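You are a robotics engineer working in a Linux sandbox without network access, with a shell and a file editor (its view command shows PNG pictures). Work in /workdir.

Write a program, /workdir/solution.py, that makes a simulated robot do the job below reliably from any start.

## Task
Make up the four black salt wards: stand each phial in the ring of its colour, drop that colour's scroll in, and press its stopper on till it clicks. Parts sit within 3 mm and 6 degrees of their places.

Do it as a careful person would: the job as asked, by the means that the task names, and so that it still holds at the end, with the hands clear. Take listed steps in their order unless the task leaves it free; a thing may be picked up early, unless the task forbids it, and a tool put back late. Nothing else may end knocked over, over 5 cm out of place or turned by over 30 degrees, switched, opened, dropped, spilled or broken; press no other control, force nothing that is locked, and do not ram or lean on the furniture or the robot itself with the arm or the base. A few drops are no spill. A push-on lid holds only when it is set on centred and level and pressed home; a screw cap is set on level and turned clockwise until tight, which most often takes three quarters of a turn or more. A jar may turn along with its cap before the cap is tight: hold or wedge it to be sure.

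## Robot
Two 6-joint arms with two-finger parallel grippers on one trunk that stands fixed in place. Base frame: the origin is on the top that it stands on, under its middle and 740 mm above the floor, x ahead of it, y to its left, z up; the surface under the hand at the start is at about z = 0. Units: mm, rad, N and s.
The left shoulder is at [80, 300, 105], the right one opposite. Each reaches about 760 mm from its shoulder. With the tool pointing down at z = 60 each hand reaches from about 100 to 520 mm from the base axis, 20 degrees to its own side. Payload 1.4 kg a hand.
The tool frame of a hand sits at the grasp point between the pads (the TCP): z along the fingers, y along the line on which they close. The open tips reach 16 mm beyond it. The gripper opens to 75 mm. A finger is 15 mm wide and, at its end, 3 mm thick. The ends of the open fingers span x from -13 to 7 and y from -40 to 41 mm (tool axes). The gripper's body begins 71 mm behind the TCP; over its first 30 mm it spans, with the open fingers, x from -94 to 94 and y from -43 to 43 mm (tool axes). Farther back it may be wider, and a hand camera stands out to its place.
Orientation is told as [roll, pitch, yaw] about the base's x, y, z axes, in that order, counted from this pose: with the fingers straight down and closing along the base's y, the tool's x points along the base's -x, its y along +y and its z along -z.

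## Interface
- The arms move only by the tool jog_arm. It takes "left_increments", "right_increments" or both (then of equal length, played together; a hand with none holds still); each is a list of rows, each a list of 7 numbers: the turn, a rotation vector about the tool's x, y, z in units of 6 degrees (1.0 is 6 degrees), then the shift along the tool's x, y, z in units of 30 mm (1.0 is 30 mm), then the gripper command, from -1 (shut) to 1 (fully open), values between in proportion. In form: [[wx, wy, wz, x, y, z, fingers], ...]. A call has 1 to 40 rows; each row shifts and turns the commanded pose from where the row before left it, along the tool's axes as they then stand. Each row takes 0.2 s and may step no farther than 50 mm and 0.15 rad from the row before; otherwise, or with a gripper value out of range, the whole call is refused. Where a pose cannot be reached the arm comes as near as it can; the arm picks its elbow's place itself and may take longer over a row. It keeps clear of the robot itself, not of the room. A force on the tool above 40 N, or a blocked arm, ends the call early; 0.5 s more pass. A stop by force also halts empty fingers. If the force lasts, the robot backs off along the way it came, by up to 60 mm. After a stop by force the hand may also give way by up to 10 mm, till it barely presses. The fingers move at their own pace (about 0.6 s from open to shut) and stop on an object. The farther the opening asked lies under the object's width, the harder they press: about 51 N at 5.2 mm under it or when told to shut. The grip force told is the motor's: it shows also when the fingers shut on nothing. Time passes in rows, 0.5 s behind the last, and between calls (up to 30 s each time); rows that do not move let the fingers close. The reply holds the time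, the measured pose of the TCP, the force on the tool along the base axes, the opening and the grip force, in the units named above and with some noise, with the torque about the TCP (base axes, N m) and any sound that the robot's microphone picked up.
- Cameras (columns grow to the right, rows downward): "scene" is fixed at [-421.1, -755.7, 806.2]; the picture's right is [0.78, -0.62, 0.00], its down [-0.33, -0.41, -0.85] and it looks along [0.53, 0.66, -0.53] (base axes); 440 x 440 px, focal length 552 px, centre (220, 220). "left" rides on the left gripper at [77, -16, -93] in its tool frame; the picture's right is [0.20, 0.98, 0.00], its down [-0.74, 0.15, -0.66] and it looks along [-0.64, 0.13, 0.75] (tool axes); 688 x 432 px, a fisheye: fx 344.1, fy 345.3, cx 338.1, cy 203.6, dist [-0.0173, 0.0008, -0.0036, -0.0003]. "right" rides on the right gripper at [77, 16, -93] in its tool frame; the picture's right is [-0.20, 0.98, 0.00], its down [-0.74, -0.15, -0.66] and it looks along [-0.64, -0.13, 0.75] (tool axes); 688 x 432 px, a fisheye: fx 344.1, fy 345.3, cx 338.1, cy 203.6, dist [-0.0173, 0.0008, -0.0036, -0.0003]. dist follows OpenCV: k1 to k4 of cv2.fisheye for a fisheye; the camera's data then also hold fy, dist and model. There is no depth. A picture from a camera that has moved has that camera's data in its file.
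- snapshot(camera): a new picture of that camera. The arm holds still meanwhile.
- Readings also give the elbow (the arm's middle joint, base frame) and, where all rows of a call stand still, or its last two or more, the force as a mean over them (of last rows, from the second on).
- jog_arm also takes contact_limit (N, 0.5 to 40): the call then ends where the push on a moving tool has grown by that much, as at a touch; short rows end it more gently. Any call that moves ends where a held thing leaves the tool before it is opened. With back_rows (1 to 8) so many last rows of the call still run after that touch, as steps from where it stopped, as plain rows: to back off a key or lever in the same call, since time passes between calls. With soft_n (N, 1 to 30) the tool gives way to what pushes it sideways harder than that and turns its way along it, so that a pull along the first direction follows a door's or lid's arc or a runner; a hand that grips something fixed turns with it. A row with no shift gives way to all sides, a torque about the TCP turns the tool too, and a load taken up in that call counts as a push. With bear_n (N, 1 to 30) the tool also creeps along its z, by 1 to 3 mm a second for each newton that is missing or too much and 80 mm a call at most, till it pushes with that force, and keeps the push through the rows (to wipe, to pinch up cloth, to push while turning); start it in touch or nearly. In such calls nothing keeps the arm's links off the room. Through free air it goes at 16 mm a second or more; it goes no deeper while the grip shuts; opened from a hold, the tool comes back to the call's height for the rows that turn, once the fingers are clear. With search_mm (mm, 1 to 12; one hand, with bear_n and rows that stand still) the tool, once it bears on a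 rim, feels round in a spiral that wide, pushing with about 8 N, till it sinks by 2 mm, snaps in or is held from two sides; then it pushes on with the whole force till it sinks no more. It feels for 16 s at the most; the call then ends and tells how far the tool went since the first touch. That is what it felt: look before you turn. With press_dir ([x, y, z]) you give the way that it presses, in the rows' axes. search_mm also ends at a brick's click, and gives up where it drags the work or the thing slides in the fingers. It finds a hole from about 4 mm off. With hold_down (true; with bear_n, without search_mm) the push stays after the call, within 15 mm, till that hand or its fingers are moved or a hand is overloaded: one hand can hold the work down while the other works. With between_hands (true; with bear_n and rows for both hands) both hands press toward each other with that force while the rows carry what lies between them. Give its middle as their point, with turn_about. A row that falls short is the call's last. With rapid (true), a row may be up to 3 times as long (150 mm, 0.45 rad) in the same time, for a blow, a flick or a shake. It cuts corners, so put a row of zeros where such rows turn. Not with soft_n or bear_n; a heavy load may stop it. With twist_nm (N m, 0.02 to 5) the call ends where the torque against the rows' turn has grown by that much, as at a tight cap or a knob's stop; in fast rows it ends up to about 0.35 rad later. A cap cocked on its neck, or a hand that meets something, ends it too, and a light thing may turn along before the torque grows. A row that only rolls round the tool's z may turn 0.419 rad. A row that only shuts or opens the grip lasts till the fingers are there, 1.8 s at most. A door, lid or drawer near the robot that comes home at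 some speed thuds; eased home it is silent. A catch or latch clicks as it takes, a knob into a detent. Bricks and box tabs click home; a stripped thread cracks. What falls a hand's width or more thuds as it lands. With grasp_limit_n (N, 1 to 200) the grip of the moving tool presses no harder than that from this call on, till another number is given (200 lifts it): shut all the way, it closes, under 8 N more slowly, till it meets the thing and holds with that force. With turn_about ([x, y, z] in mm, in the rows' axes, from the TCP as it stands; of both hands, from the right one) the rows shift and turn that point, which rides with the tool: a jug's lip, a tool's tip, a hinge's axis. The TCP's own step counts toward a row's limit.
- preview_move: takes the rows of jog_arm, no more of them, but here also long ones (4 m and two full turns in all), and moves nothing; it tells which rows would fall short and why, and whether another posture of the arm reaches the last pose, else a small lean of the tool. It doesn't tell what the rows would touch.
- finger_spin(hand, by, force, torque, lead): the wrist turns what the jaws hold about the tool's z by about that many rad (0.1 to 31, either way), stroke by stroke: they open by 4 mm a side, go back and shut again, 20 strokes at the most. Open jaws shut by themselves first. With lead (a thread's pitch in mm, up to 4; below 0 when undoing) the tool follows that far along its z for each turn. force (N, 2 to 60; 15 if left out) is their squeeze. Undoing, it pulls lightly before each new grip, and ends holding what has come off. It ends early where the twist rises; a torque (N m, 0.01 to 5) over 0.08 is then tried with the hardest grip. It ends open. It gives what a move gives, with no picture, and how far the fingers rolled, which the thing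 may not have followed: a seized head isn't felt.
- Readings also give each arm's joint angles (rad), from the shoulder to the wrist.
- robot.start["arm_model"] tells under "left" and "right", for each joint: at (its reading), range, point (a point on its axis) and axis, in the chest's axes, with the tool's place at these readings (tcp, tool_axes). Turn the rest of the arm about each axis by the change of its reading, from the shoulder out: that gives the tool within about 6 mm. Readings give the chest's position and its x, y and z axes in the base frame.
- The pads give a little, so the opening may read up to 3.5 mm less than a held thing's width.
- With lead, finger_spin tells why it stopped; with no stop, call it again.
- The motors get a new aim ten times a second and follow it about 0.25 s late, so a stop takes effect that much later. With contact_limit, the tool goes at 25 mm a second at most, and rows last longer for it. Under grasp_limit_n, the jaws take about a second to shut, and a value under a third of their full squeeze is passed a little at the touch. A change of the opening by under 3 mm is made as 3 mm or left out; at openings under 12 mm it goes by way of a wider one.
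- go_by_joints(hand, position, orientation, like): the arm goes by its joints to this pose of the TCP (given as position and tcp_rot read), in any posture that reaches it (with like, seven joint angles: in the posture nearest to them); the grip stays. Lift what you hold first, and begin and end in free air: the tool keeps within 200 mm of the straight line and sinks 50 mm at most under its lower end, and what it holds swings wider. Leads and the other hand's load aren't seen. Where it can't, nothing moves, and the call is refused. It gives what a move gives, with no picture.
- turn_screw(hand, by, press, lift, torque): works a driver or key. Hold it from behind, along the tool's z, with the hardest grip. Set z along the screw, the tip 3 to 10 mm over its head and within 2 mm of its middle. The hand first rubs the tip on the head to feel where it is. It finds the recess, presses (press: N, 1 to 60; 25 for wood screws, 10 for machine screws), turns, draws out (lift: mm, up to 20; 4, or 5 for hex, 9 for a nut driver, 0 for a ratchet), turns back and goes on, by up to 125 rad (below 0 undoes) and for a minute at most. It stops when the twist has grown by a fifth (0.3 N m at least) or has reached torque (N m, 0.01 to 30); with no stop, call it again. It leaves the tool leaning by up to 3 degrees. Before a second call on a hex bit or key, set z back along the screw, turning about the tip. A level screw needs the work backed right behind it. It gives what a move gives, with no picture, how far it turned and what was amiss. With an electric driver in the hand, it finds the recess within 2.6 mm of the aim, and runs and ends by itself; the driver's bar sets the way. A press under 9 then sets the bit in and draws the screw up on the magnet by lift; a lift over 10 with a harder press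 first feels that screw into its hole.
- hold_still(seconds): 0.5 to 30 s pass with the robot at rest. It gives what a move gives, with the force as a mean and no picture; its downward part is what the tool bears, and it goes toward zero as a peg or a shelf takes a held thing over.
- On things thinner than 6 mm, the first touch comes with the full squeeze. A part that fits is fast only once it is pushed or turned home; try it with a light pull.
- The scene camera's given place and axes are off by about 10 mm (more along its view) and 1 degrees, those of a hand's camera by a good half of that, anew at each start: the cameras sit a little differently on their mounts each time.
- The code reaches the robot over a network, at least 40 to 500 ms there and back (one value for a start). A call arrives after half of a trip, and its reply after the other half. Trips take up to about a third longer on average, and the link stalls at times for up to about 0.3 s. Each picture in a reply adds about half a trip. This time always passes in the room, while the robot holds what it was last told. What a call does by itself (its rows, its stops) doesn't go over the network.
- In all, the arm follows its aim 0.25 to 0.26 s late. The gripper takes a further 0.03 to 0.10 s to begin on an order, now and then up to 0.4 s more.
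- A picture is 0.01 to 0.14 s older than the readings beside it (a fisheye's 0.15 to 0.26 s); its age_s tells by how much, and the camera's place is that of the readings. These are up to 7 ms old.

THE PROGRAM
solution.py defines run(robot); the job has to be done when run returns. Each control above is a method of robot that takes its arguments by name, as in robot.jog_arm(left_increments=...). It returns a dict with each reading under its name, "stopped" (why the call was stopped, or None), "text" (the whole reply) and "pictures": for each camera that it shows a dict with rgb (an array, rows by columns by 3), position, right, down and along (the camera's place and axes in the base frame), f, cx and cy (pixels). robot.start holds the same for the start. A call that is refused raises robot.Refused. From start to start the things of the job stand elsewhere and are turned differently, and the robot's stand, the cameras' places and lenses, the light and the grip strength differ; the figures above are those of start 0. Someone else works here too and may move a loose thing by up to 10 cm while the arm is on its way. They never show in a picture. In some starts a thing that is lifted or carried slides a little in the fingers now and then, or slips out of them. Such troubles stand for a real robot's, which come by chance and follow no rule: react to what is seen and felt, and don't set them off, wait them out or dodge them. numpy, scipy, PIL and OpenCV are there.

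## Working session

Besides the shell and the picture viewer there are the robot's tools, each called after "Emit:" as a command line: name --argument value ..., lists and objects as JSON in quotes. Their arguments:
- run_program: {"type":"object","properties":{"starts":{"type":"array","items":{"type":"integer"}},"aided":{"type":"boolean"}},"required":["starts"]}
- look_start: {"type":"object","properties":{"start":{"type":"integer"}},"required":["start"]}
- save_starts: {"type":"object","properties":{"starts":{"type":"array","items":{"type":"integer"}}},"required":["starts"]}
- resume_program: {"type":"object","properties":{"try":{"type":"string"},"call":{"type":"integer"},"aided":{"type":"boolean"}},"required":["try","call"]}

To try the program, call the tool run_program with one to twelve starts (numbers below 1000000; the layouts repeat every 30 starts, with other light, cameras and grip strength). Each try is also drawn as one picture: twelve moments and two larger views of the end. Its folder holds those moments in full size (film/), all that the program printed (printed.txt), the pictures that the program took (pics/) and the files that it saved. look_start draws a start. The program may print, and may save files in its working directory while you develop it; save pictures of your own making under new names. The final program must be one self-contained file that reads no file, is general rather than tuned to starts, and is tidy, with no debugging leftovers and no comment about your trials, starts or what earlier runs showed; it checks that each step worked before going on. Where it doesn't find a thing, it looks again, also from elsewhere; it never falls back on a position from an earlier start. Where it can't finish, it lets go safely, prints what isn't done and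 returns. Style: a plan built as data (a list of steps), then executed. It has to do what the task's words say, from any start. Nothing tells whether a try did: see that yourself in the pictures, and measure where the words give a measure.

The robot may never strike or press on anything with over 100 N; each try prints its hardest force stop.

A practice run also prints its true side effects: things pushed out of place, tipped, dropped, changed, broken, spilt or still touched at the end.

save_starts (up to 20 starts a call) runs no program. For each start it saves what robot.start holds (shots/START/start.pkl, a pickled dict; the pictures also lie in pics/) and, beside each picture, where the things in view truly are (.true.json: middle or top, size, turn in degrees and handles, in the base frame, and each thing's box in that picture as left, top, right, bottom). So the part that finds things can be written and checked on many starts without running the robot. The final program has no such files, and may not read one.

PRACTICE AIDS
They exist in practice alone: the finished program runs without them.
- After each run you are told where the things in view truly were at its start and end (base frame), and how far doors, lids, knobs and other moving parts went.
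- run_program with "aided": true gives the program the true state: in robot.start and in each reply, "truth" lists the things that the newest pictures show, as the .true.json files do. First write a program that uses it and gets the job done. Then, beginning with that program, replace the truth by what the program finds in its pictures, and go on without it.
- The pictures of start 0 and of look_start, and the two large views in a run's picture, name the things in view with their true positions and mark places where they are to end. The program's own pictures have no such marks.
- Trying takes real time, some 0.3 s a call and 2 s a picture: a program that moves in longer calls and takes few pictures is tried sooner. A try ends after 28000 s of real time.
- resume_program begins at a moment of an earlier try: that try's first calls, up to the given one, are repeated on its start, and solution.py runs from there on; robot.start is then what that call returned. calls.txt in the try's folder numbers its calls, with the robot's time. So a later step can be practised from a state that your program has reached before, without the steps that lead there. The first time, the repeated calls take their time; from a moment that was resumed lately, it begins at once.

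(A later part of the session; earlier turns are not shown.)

Emit:
run_program --starts '[52,33,51,38]' --aided true

```text
start 52: the program ran to its end; ended at 496 s after 228 calls; force stops 0; side effects: wd phial blue is still touched; picture: runs/021_start52/film.png
truly, at the start (base frame, mm): soapstone holder middle [352.0, 85.0, 16.0], turned 77.0 degrees; green phial middle [386.0, 450.0, 54.0], turned -91.0 degrees; green scroll middle [398.0, -62.0, 18.0], turned 67.0 degrees; yellow phial middle [254.0, 452.0, 54.0], turned -91.0 degrees; yellow scroll middle [357.0, -103.0, 36.0], turned -146.0 degrees; red phial middle [451.0, 359.0, 54.0], turned -91.0 degrees; red scroll middle [192.0, -82.0, 18.0], turned 77.0 degrees; blue phial middle [319.0, 361.0, 54.0], turned -91.0 degrees; blue scroll middle [455.0, -275.0, 18.0], turned 114.0 degrees; green stopper middle [333.0, -281.0, 12.0], turned 85.0 degrees; yellow stopper middle [380.0, -146.0, 30.0], turned -113.0 degrees; red stopper middle [471.0, -127.0, 30.0], turned -116.0 degrees; blue stopper middle [168.0, -159.0, 12.0], turned -61.0 degrees; phial board middle [354.0, 410.0, 9.0], turned -91.0 degrees; stopper board middle [360.0, -159.0, 9.0], turned -90.0 degrees; ward set leaflet middle [630.0, 131.0, 133.0], turned -89.0 degrees
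truly, at the end (base frame, mm): soapstone holder middle [352.0, 85.0, 16.0], turned 77.0 degrees; green phial middle [506.0, 35.0, 29.0], turned -123.0 degrees; green scroll middle [398.0, -62.0, 18.0], turned 67.0 degrees; yellow phial middle [254.0, 452.0, 54.0], turned -91.0 degrees; yellow scroll middle [357.0, -103.0, 36.0], turned -146.0 degrees; red phial middle [568.0, 359.0, 13.0], turned -98.0 degrees; red scroll middle [192.0, -82.0, 18.0], turned 77.0 degrees; blue phial middle [514.0, 184.0, 154.0], turned 4.0 degrees; blue scroll middle [455.0, -275.0, 18.0], turned 114.0 degrees; green stopper middle [333.0, -281.0, 12.0], turned 85.0 degrees; yellow stopper middle [380.0, -146.0, 30.0], turned -113.0 degrees; red stopper middle [471.0, -127.0, 30.0], turned -116.0 degrees; blue stopper middle [168.0, -159.0, 12.0], turned -61.0 degrees; ward set leaflet middle [636.0, 130.0, 133.0], turned -90.0 degrees; stopper board middle [360.0, -159.0, 9.0], turned -90.0 degrees; phial board middle [353.0, 410.0, 9.0], turned -91.0 degrees
setback: test drop
setback: the red phial is nowhere to be seen
setback: test drop
setback: the green phial is nowhere to be seen
setback: test drop
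setback: the blue phial has shifted
setback: no grasp brings the blue phial to its place
setback: the left arm finds no free way
setback: the left arm finds no free way
setback: the left arm finds no free way
setback: the left arm finds no free way
setback: the left arm finds no free way
setback: the left arm finds no free way
setback: the left arm finds no free way
setback: the left arm finds no free way
setback: the left arm finds no free way
setback: the left arm finds no free way
setback: the left arm finds no free way
setback: the left arm finds no free way
setback: the left arm finds no free way
setback: the left arm finds no free way
setback: the left arm finds no free way
not done: stand the red phial
not done: stand the green phial
not done: stand the blue phial
not done: stand the yellow phial
not done: drop the red scroll
not done: drop the green scroll
not done: drop the blue scroll
not done: drop the yellow scroll
not done: press the red stopper
not done: press the green stopper
not done: press the blue stopper
not done: press the yellow stopper

start 33: the program ran to its end; ended at 245 s after 124 calls; force stops 0; side effects: wd phial green is still touched; picture: runs/021_start33/film.png
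truly, at the start (base frame, mm): soapstone holder middle [368.0, 29.0, 16.0], turned -2.0 degrees; green phial middle [392.0, 431.0, 54.0], turned -90.0 degrees; green scroll middle [337.0, -164.0, 36.0], turned 81.0 degrees; yellow phial middle [260.0, 431.0, 54.0], turned -90.0 degrees; yellow scroll middle [296.0, -67.0, 18.0], turned -18.0 degrees; red phial middle [458.0, 341.0, 54.0], turned -90.0 degrees; red scroll middle [226.0, -74.0, 18.0], turned 86.0 degrees; blue phial middle [326.0, 341.0, 54.0], turned -90.0 degrees; blue scroll middle [307.0, -132.0, 36.0], turned -76.0 degrees; green stopper middle [456.0, -249.0, 12.0], turned 2.0 degrees; yellow stopper middle [448.0, -98.0, 30.0], turned -48.0 degrees; red stopper middle [359.0, -284.0, 12.0], turned -49.0 degrees; blue stopper middle [302.0, -224.0, 30.0], turned 25.0 degrees; phial board middle [360.0, 391.0, 9.0], turned -90.0 degrees; stopper board middle [360.0, -159.0, 9.0], turned -90.0 degrees; ward set leaflet middle [617.0, 116.0, 133.0], turned -90.0 degrees
truly, at the end (base frame, mm): soapstone holder middle [368.0, 29.0, 16.0], turned -2.0 degrees; green phial middle [256.0, 240.0, 118.0], turned -67.0 degrees; green scroll middle [337.0, -164.0, 36.0], turned 81.0 degrees; yellow phial middle [260.0, 431.0, 54.0], turned -90.0 degrees; yellow scroll middle [296.0, -67.0, 18.0], turned -18.0 degrees; red phial middle [395.0, 28.0, 60.0], turned -139.0 degrees; red scroll middle [226.0, -74.0, 18.0], turned 86.0 degrees; blue phial middle [326.0, 341.0, 54.0], turned -90.0 degrees; blue scroll middle [307.0, -132.0, 36.0], turned -76.0 degrees; green stopper middle [456.0, -249.0, 12.0], turned 2.0 degrees; yellow stopper middle [448.0, -98.0, 30.0], turned -48.0 degrees; red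 stopper middle [359.0, -284.0, 12.0], turned -49.0 degrees; blue stopper middle [302.0, -224.0, 30.0], turned 25.0 degrees; phial board middle [360.0, 391.0, 9.0], turned -90.0 degrees; stopper board middle [360.0, -159.0, 9.0], turned -90.0 degrees; purple t-shirt middle [190.0, -490.0, 26.0], its own corners (two of the hem, then the upper outer ends) [[102.0, -443.0, 2.0], [218.0, -561.0, 2.0], [237.0, -539.0, 16.0], [168.0, -416.0, 1.0]], the middle of its top edge [297.0, -554.0, 8.0], 20% lying open
setback: test drop
setback: test drop
setback: the left arm finds no free way
setback: the left arm finds no free way
setback: the left arm finds no free way
setback: the left arm finds no free way
setback: the left arm finds no free way
setback: the left arm finds no free way
setback: the left arm finds no free way
setback: the left arm finds no free way
setback: the left arm finds no free way
setback: the left arm finds no free way
setback: the left arm finds no free way
setback: the left arm finds no free way
setback: the left arm finds no free way
setback: the left arm finds no free way
setback: the left arm finds no free way
setback: the left arm finds no free way
setback: the left arm finds no free way
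setback: the left arm finds no free way
setback: the left arm finds no free way
setback: the left arm finds no free way
setback: the left arm finds no free way
setback: the left arm finds no free way
setback: the left arm finds no free way
setback: the left arm finds no free way
setback: the left arm finds no free way
setback: the left arm finds no free way
setback: the left arm finds no free way
setback: the left arm finds no free way
setback: the left arm finds no free way
setback: the left arm finds no free way
setback: the left arm finds no free way
setback: the left arm finds no free way
setback: the left arm finds no free way
setback: the left arm finds no free way
setback: the left arm finds no free way
not done: stand the green phial
not done: stand the blue phial
not done: stand the yellow phial
not done: drop the red scroll
not done: drop the green scroll
not done: drop the blue scroll
not done: drop the yellow scroll
not done: press the red stopper
not done: press the green stopper
not done: press the blue stopper
not done: press the yellow stopper

start 51: the program ran to its end; ended at 171 s after 79 calls; force stops 0; side effects: wd phial red is still touched; picture: runs/021_start51/film.png
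truly, at the start (base frame, mm): soapstone holder middle [358.0, -145.0, 16.0], turned 177.0 degrees; green phial middle [385.0, 244.0, 54.0], turned -89.0 degrees; green scroll middle [472.0, -245.0, 18.0], turned 10.0 degrees; yellow phial middle [253.0, 243.0, 54.0], turned -89.0 degrees; yellow scroll middle [381.0, -445.0, 18.0], turned -64.0 degrees; red phial middle [452.0, 155.0, 54.0], turned -89.0 degrees; red scroll middle [240.0, -271.0, 18.0], turned 49.0 degrees; blue phial middle [320.0, 153.0, 54.0], turned -89.0 degrees; blue scroll middle [403.0, -400.0, 36.0], turned 3.0 degrees; green stopper middle [454.0, -285.0, 30.0], turned 91.0 degrees; yellow stopper middle [310.0, -413.0, 30.0], turned 19.0 degrees; red stopper middle [491.0, -466.0, 12.0], turned -146.0 degrees; blue stopper middle [263.0, -360.0, 30.0], turned 8.0 degrees; stopper board middle [360.0, -359.0, 9.0], turned -90.0 degrees; phial board middle [354.0, 204.0, 9.0], turned -89.0 degrees; ward set leaflet middle [627.0, -84.0, 133.0], turned -89.0 degrees
truly, at the end (base frame, mm): soapstone holder middle [358.0, -145.0, 16.0], turned 177.0 degrees; green phial middle [385.0, 244.0, 54.0], turned -89.0 degrees; green scroll middle [472.0, -245.0, 18.0], turned 10.0 degrees; yellow phial middle [253.0, 243.0, 54.0], turned -89.0 degrees; yellow scroll middle [381.0, -445.0, 18.0], turned -64.0 degrees; red phial middle [413.0, -12.0, 58.0], turned 21.0 degrees; red scroll middle [240.0, -271.0, 18.0], turned 49.0 degrees; blue phial middle [320.0, 154.0, 54.0], turned -89.0 degrees; blue scroll middle [403.0, -400.0, 36.0], turned 3.0 degrees; green stopper middle [454.0, -285.0, 30.0], turned 91.0 degrees; yellow stopper middle [310.0, -413.0, 30.0], turned 19.0 degrees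; red stopper middle [491.0, -466.0, 12.0], turned -146.0 degrees; blue stopper middle [263.0, -360.0, 30.0], turned 8.0 degrees; phial board middle [354.0, 204.0, 9.0], turned -89.0 degrees; ward set leaflet middle [627.0, -84.0, 133.0], turned -89.0 degrees; stopper board middle [360.0, -359.0, 9.0], turned -90.0 degrees
setback: test drop
setback: the right arm finds no free way
setback: the right arm finds no free way
setback: the right arm finds no free way
setback: the right arm finds no free way
setback: the right arm finds no free way
setback: the right arm finds no free way
setback: the right arm finds no free way
setback: the right arm finds no free way
setback: the right arm finds no free way
setback: the right arm finds no free way
setback: the right arm finds no free way
setback: the right arm finds no free way
setback: the right arm finds no free way
setback: the right arm finds no free way
setback: the right arm finds no free way
setback: the right arm finds no free way
setback: the right arm finds no free way
setback: the right arm finds no free way
setback: the right arm finds no free way
setback: the right arm finds no free way
setback: the right arm finds no free way
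setback: the right arm finds no free way
setback: the right arm finds no free way
setback: the right arm finds no free way
setback: the right arm finds no free way
setback: the right arm finds no free way
setback: the right arm finds no free way
setback: the right arm finds no free way
setback: the right arm finds no free way
setback: the right arm finds no free way
setback: the right arm finds no free way
setback: the right arm finds no free way
setback: the right arm finds no free way
setback: the right arm finds no free way
setback: the right arm finds no free way
not done: stand the red phial
not done: stand the green phial
not done: stand the blue phial
not done: stand the yellow phial
not done: drop the red scroll
not done: drop the green scroll
not done: drop the blue scroll
not done: drop the yellow scroll
not done: press the red stopper
not done: press the green stopper
not done: press the blue stopper
not done: press the yellow stopper

start 38: the program ran to its end; ended at 425 s after 182 calls; force stops 0; side effects: wd phial blue is still touched; picture: runs/021_start38/film.png
truly, at the start (base frame, mm): soapstone holder middle [438.0, 117.0, 16.0], turned -77.0 degrees; green phial middle [378.0, 439.0, 54.0], turned -87.0 degrees; green scroll middle [439.0, -133.0, 36.0], turned 63.0 degrees; yellow phial middle [246.0, 432.0, 54.0], turned -87.0 degrees; yellow scroll middle [495.0, -245.0, 18.0], turned 159.0 degrees; red phial middle [449.0, 353.0, 54.0], turned -87.0 degrees; red scroll middle [291.0, -100.0, 36.0], turned -133.0 degrees; blue phial middle [317.0, 346.0, 54.0], turned -87.0 degrees; blue scroll middle [320.0, -43.0, 18.0], turned -95.0 degrees; green stopper middle [419.0, -264.0, 12.0], turned -173.0 degrees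; yellow stopper middle [444.0, -38.0, 12.0], turned 124.0 degrees; red stopper middle [449.0, -218.0, 30.0], turned -111.0 degrees; blue stopper middle [177.0, -201.0, 12.0], turned -109.0 degrees; phial board middle [348.0, 398.0, 9.0], turned -87.0 degrees; stopper board middle [360.0, -159.0, 9.0], turned -90.0 degrees; purple t-shirt middle [190.0, -490.0, 26.0], its own corners (two of the hem, then the upper outer ends) [[102.0, -443.0, 2.0], [218.0, -561.0, 2.0], [237.0, -539.0, 16.0], [168.0, -416.0, 1.0]], the middle of its top edge [297.0, -554.0, 8.0], 20% lying open
truly, at the end (base frame, mm): soapstone holder middle [438.0, 117.0, 16.0], turned -77.0 degrees; green phial middle [706.0, 541.0, 13.0], turned 35.0 degrees; green scroll middle [439.0, -133.0, 36.0], turned 63.0 degrees; yellow phial middle [246.0, 432.0, 54.0], turned -87.0 degrees; yellow scroll middle [495.0, -245.0, 18.0], turned 159.0 degrees; red phial middle [465.0, 271.0, 12.0], turned 93.0 degrees; red scroll middle [291.0, -100.0, 36.0], turned -133.0 degrees; blue phial middle [495.0, 204.0, 141.0], turned 21.0 degrees; blue scroll middle [320.0, -43.0, 18.0], turned -95.0 degrees; green stopper middle [419.0, -264.0, 12.0], turned -173.0 degrees; yellow stopper middle [444.0, -38.0, 12.0], turned 124.0 degrees; red stopper middle [449.0, -218.0, 30.0], turned -111.0 degrees; blue stopper middle [177.0, -201.0, 12.0], turned -109.0 degrees; ward set leaflet middle [628.0, 50.0, 133.0], turned -90.0 degrees; phial board middle [348.0, 398.0, 9.0], turned -87.0 degrees; stopper board middle [360.0, -159.0, 9.0], turned -90.0 degrees
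setback: test drop
setback: no grasp brings the red phial to its place
setback: no grasp brings the red phial to its place
setback: no grasp brings the red phial to its place
setback: test drop
setback: no grasp brings the green phial to its place
setback: the green phial has shifted
setback: no grasp brings the green phial to its place
setback: test drop
setback: the left arm finds no free way
setback: the left arm finds no free way
setback: the left arm finds no free way
setback: the left arm finds no free way
setback: the left arm finds no free way
setback: the left arm finds no free way
setback: the left arm finds no free way
setback: the left arm finds no free way
setback: the left arm finds no free way
setback: the left arm finds no free way
setback: the left arm finds no free way
setback: the left arm finds no free way
setback: the left arm finds no free way
setback: the left arm finds no free way
setback: the left arm finds no free way
setback: the left arm finds no free way
setback: the left arm finds no free way
setback: the left arm finds no free way
setback: the left arm finds no free way
not done: stand the red phial
not done: stand the green phial
not done: stand the blue phial
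not done: stand the yellow phial
not done: drop the red scroll
not done: drop the green scroll
not done: drop the blue scroll
not done: drop the yellow scroll
not done: press the red stopper
not done: press the green stopper
not done: press the blue stopper
not done: press the yellow stopper
```

```bash
cd /workdir && wc -l src/*.py && ls runs | tail -30
```

```text
    22 src/a_head.py
   142 src/b_geom.py
   103 src/c_camera.py
   132 src/d_things.py
   256 src/e_view.py
   148 src/f_model.py
   322 src/g_world.py
   135 src/h_space.py
   133 src/i_arm.py
   244 src/j_plan.py
   312 src/k_job.py
    66 src/z_run.py
  2015 total
019_start27
019_start29
019_start6
020_start19
020_start2
020_start21
020_start22
020_start24
020_start28
020_start29
020_start40
021_start33
021_start38
021_start51
021_start52
sol009.py
sol011.py
sol012.py
sol014.py
sol015.py
sol016.py
sol017.py
sol019.py
sol020.py
sol021.py
src_ctx3
src_ctx5
src_ctx6
src_ctx7a
src_ctx8a
```

```bash
cd /workdir && cat src/j_plan.py
```

```text
# ---------------------------------------------------------------- choosing grasps and ways

@dataclass
class Grip:
    """How a kind of part is held: where along its axis, how far along the fingers, how hard, and from how far."""
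    height: float
    depth: float
    force: float
    rise: float


GRIPS = {"phial": Grip(25, 7, 30, 50), "scroll": Grip(14, 7, 12, 35), "stopper": Grip(0.5, 10, 200, 35)}
LEANS, HEADINGS = np.arange(-180, 180, 5) * DEG, np.arange(0, 360, 12) * DEG
DETOURS = [(25, 0), (60, 0), (100, 0), (25, 40), (60, 50), (100, 70), (70, 120), (130, 130), (0, 80)]
LIFTS = np.array([[0, 0, 15, 0, 0, 0], [0, 0, 32, 0, 0, 0], [0, 14, 0, 0, 0, 0], [0, 14, 20, 0, 0, 0]]) * DEG
HOP_COST = 5.0
PRESSES = (5, 11, 18, 25, 31, 37)

# Tool poses round each arm's waist: azimuth, radius, height, lean and spin.
SURVEY = {
    "right": [(0, 320, 160, 10, 0), (-35, 320, 160, 10, 0), (-65, 170, 150, 0, -10), (-25, 150, 150, 0, 0),
              (15, 150, 150, 0, 0), (50, 150, 150, 0, 10), (75, 170, 150, 0, -45), (55, 320, 160, 10, 0),
              (25, 330, 160, 10, 40), (25, 340, 130, 0, -20), (-5, 340, 160, 10, 0), (0, 300, 170, 30, 0),
              (-30, 220, 170, 10, 0)],
    "left": [(0, 338, 170, 12, 0), (-5, 300, 170, 10, 35), (-8, 200, 160, 0, 45), (-15, 190, 160, 0, -10),
             (-50, 190, 160, 0, 0), (-70, 190, 160, 0, 40), (-55, 300, 170, 10, 0), (-30, 320, 170, 10, -40),
             (-25, 300, 180, 30, 0), (-10, 260, 170, 10, 40)],
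}
PARKED = {"left": (0, 150, 230, 25, 0), "right": (-45, 150, 230, 25, 0)}
RESTING = {"left": (-40, 150, 230, 25, 0), "right": (40, 150, 230, 25, 0)}


def diameter(kind):
    return 2 * max(radius for radius, _ in BODIES[kind])


def open_width(kind):
    return diameter(kind) + 18


def backed(poses, by):
    return poses @ frame(position=-by * UP)


def grasp_poses(thing, axes):
    """Tool poses with these axes that hold the thing, with the fingertips off its floor."""
    grip = GRIPS[thing.kind]
    poses = frame(axes, thing.centre + grip.height * thing.axis - grip.depth * axes[..., 2])
    tips = np.array(list(itertools.product(FINGER_OUTLINE[1:3, 0], np.array([-0.5, 0.5]) * open_width(thing.kind), [16])))
    poses[..., 2, 3] += np.maximum(thing.floor + 2.5 - apply(poses, tips)[..., 2].min(-1), 0)
    return poses


def holding_poses(load, target, axes):
    """Tool poses, as near to these axes as may be, that bring the load to the target."""
    axes = align(axes @ load.axis, target.axis) @ axes
    return frame(axes, target.centre - axes @ load.centre)


@dataclass
class Hop:
    """One pick and place: the arm, its grasp, where the part is to go and whether that is its goal."""
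    arm: Arm
    thing: Thing
    grasp: np.ndarray
    target: Thing
    final: bool
    cost: float


class Planner:
    def __init__(self, world):
        self.world = world
        self.tried = []

    def own_room(self, arm, q, width, parked=True):
        """For each row of joint angles, the least room between the arm and the rest of the robot.

        The other arm may count as parked. The robot stops some way short of itself, so the last millimetres count little.
        """
        middles, radii = arm_balls(arm, q, width, as_read=True)
        links, other = radii == LINK, self.world.arms[1 - self.world.arms.index(arm)]
        gaps = [PEDESTAL.distance(middles - base) for base in (arm.chain.base, other.chain.base)]
        gaps += [np.linalg.norm(middles[:, :, None] - middles[:, None, links][:, :, :4], axis=-1).min(-1) - 40]
        (centres,), sizes = arm_balls(other, (other.polar(*PARKED[other.hand]) if parked else other.q)[None], other.width)
        bulk = cKDTree(np.vstack([centres[sizes > 15], centres[0]])).query(middles, distance_upper_bound=160)[0] - 50
        gaps = np.min([np.where(links, np.inf, np.min(gaps, 0)), bulk, TRUNK.distance(middles) + 14], 0) - radii
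        return np.maximum(gaps - np.minimum(radii, 17), gaps / 8).min(-1)

    def clearances(self, arm, q, width, ignored=(), load=None, parked=False):
        """For each row of joint angles, the least room round the arm; the fingertips may come nearer to floors."""
        world = self.world
        middles, radii = arm_balls(arm, q, width, load)
        floors = np.min([middles[..., 2], *(box.distance(middles) for box in world.boxes.values())], 0)
        room = [np.where(radii < 4, 4 * floors - 3 * radii, floors), world.left_limit - middles[..., 1] + 15]
        room += [Rod.round(thing).distance(middles) for thing in world.things.values()
                 if thing.kind != "ring" and thing.key not in ignored]
        room += [world.leaflet.distance(middles) + 3] if world.leaflet else []
        return np.minimum((np.min(room, 0) - radii).min(-1), self.own_room(arm, q, width, parked))

    def rate(self, arm, poses, thing):
        """The cost of taking or leaving the thing with each of these tool poses; infinite where that won't do.

        A pose like one that has been tried in vain costs more.
        """
        rise, flat = GRIPS[thing.kind].rise, poses.reshape(-1, 4, 4)
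        costs = np.full(len(flat), np.inf)
        ignored = [key for key, other in self.world.things.items() if other.colour == thing.colour
                   and (key == thing.key or np.linalg.norm((other.centre - thing.centre)[:2]) < 10)]
        rows = np.flatnonzero((flat[:, 2, 2] < -0.15) & (abs(flat[:, 2, 1]) < 0.4))
        q = [arm.joints_for(p) for p in (flat[rows], backed(flat[rows], rise), shifted(flat[rows], 0.8 * rise * UP))]
        pressed = thing.kind == "stopper" and thing.floor > 2 * HOLDER[2]
        q = np.array(q + [arm.pressing(q[0], PRESSES[-2] * pressed)])
        slack = arm.chain.slack(q).min(0)
        rows, q, slack = rows[slack > 3 * DEG], q[:, slack > 3 * DEG], slack[slack > 3 * DEG]
        if len(rows):
            room = np.minimum(*(self.clearances(arm, part, open_width(thing.kind), ignored, parked=True) for part in q[:2]))
            if pressed:
                room = np.minimum(room, self.own_room(arm, q[3], diameter(thing.kind)))
            lean = np.arctan2(-flat[rows, 2, 0], -flat[rows, 2, 2])
            cost = ((lean - 20 * DEG) / (18 * DEG)) ** 2 + (np.maximum(14 - room, 0) / 6) ** 2 + 3 * np.maximum(2.5 - room, 0)
            cost += (np.maximum(12 * DEG - slack, 0) / (7 * DEG)) ** 2 + (flat[rows, 2, 1] / 0.2) ** 2
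            cost += (((q[0] - arm.ready)[:, 4:] / [50 * DEG, 110 * DEG]) ** 2).sum(1)
            for pose in (pose for hand, key, pose in self.tried if (hand, key) == (arm, thing.key)):
                cost += 2.5 * np.exp(-(((flat[rows] - pose) / [0.5, 0.5, 0.5, 30]) ** 2).sum((1, 2)))
            costs[rows] = np.where(room > 0, cost, np.inf)
        return costs.reshape(poses.shape[:-2])

    def station(self, thing):
        """For each arm and lean to the thing's axis, the cost of its best grasp; also those grasps."""
        poses = grasp_poses(thing, attitude(HEADINGS[None], LEANS[:, None], thing.axis))
        costs = np.array([self.rate(arm, poses, thing) for arm in self.world.arms])
        return costs.min(2), poses[np.arange(len(LEANS)), costs.argmin(2)]

    def free_spots(self, thing, count):
        """Well spread, roomy places between the boards' middles, or on a board, to set a part down."""
        world = self.world
        ys = [box.pose[1, 3] for box in world.boxes.values()]
        spots = np.array(list(itertools.product(np.arange(200, 480, 15.0), np.arange(min(ys) - 60, max(ys) - 60, 15.0), [0])))
        room = [np.linalg.norm((spots - other.centre)[:, :2], axis=1) - 15 for other in world.things.values() if other.key != thing.key]
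        room += [1.5 * abs(box.footprint(spots)) if name == "stopper board" else box.footprint(spots) for name, box in world.boxes.items()]
        room = np.min(room + ([world.leaflet.distance(spots) - 40] if world.leaflet else []), 0)
        chosen = []
        while len(chosen) < count and room.max() > 28:
            chosen.append(spots[room.argmax()])
            room[np.linalg.norm(spots - chosen[-1], axis=1) < 90] = 0
        return [spot + world.floor_at(spot) * UP for spot in chosen]

    def first_hop(self, thing, goal):
        """The first of the hops that bring a part to its goal most easily, by way of free spots if need be."""
        departure, grasps = self.station(thing)
        onward = [(self.station(goal)[0], goal, None)]
        if (departure + onward[0][0]).min() > HOP_COST + 1:
            axes = [UP] if thing.upright else [UP, *bearing(np.arange(0, 360, 60) * DEG)]
            axes += [-UP] if thing.axis[2] < -0.3 else []
            stops = [Thing.resting(*thing.key, spot, spot[2], axis) for spot in self.free_spots(thing, 5) for axis in axes]
            stations = [self.station(stop) for stop in stops]
            tips = range(-3, 4) if thing.kind == "stopper" else [0]
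            for _ in range(3):
                best = np.min([costs for costs, *_ in onward], 0)
                onward = onward[:1] + [(np.roll(costs, tip, 1) + 0.15 * tip ** 2 + (costs + best).min() + HOP_COST, stop, np.roll(poses, tip, 1))
                                       for stop, (costs, poses) in zip(stops, stations) for tip in tips]
        totals = departure + np.array([costs for costs, *_ in onward])
        choice, hand, lean = np.unravel_index(totals.argmin(), totals.shape)
        _, target, poses = onward[choice]
        grasp = grasps[hand, lean]
        if choice:
            target = Thing.resting(*thing.key, target.centre, target.floor, poses[hand, lean, :3, :3] @ grasp[:3, :3].T @ thing.axis)
        log("   hop", thing, HANDS[hand], "lean", round(LEANS[lean] / DEG), "cost", totals.min().round(1), "direct", (departure + onward[0][0]).min().round(1), "to", target.state.round(1))  # DBG
        return Hop(self.world.arms[hand], thing, grasp, target, choice == 0, totals.min())

    def placings(self, arm, target):
        """The cost of the best tool pose that brings the arm's load to the target, and that pose."""
        pose = holding_poses(arm.load, target, arm.tool[:3, :3])
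        axes = turn(np.arange(0, 360, 6)[:, None] * DEG * target.axis) @ pose[:3, :3]
        poses = frame(axes, target.centre - axes @ arm.load.centre)
        costs = self.rate(arm, poses, target)
        return costs.min(), poses[costs.argmin()]

    def placing(self, arm, target):
        cost, pose = self.placings(arm, target)
        if not np.isfinite(cost):
            raise Setback(f"there is no room to put the {target}")
        self.tried.append((arm, target.key, pose))
        return pose

    def refuge(self, arm):
        """The easiest way to leave the arm's load on a free spot."""
        axes = [UP, *bearing(np.arange(0, 360, 45) * DEG)]
        for gap in (0, 12, 35):
            stops = [Thing.resting(*arm.load.key, spot, spot[2] + gap, axis)
                     for spot in self.free_spots(arm.load, 8) for axis in axes]
            costs = [self.placings(arm, stop)[0] + 30 * (not stop.upright) for stop in stops]
            if np.isfinite(costs).any():
                return stops[np.argmin(costs)]
        raise Setback(f"there is no room to set the {arm.load} down")

    def roomy(self, arm, pose, room=15):
        """Whether the arm reaches this pose with room to spare, once the other arm is out of the way."""
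        q = arm.joints_for(pose[None])
        return arm.chain.slack(q)[0] > 3 * DEG and self.clearances(arm, q, arm.opening, load=arm.load, parked=True)[0] > room

    def vantages(self, place):
        """Arms and tool poses from which a camera has a good view of a place, the handiest first."""
        found = []
        for arm, spin in itertools.product(self.world.arms, (0, 45, -45)):
            heading, radius = arm.chain.azimuth(place) + spin * DEG, np.linalg.norm((place - arm.chain.base)[:2])
            for back, height, lean in ((50, 150, 10), (90, 170, 15), (70, 220, 15), (150, 200, 25), (220, 240, 25)):
                pose = frame(attitude(heading, lean * DEG), place * [1, 1, 0] - back * bearing(heading) + (height + arm.overhang) * UP)
                if self.roomy(arm, pose):
                    found.append((np.linalg.norm((pose - arm.tool)[:3, 3]) + radius + back + abs(spin), arm, pose))
                    break
        return [(arm, pose) for _, arm, pose in sorted(found, key=lambda vantage: vantage[0])]

    def route(self, arm, goal):
        """Rows of joint angles that lead to the goal with the most room, by way of raised poses."""
        def detours(q):
            pose = arm.chain.forward(q)[0]
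            inward = -bearing(arm.chain.azimuth(pose[:3, 3]))
            vias = arm.chain.inverse(np.array([shifted(pose, up * UP + pull * inward) for up, pull in DETOURS]))
            vias = np.vstack([vias, q - LIFTS])
            return [q, *vias[arm.chain.slack(vias) > 2 * DEG]]

        width = max(arm.width, arm.opening)
        ends = np.array([arm.q, goal])
        room_at_ends = self.clearances(arm, ends, width, load=arm.load)
        wanted, allowances = min(22, *np.maximum(room_at_ends, 0) + 6), np.array([max(12, 6 - room_at_ends[0]), 12])
        options = [np.array([arm.q, first, second, goal]) for first in detours(arm.q) for second in detours(goal)]
        options.sort(key=lambda corners: np.linalg.norm(np.diff(arm.chain.forward(corners)[0][:, :3, 3], axis=0), axis=1).sum())
        best = -np.inf, None
        for corners in options:
            path = arm.joint_line(corners)
            fine = np.vstack([path, (path[1:] + path[:-1]) / 2])
            gaps = np.linalg.norm(arm.chain.forward(fine)[0][:, None, :3, 3] - arm.chain.forward(ends)[0][:, :3, 3], axis=2)
            room = (self.clearances(arm, fine, width, load=arm.load) + (allowances * np.exp(-gaps / 25)).max(1)).min()
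            if arm.load and arm.load.kind == "phial":
                room = min(room, 25 + (20 - np.arccos(arm.true_tool(path, 0)[:, 2, :3] @ arm.load.axis).max() / DEG))
            best = max(best, (room, path), key=lambda option: option[0])
            if room > wanted:
                break
        log("   route room", round(best[0], 1), "rows", len(best[1]))  # DBG
        if best[0] < 2:
            raise Setback(f"the {arm.hand} arm finds no free way")
        return best[1]
```

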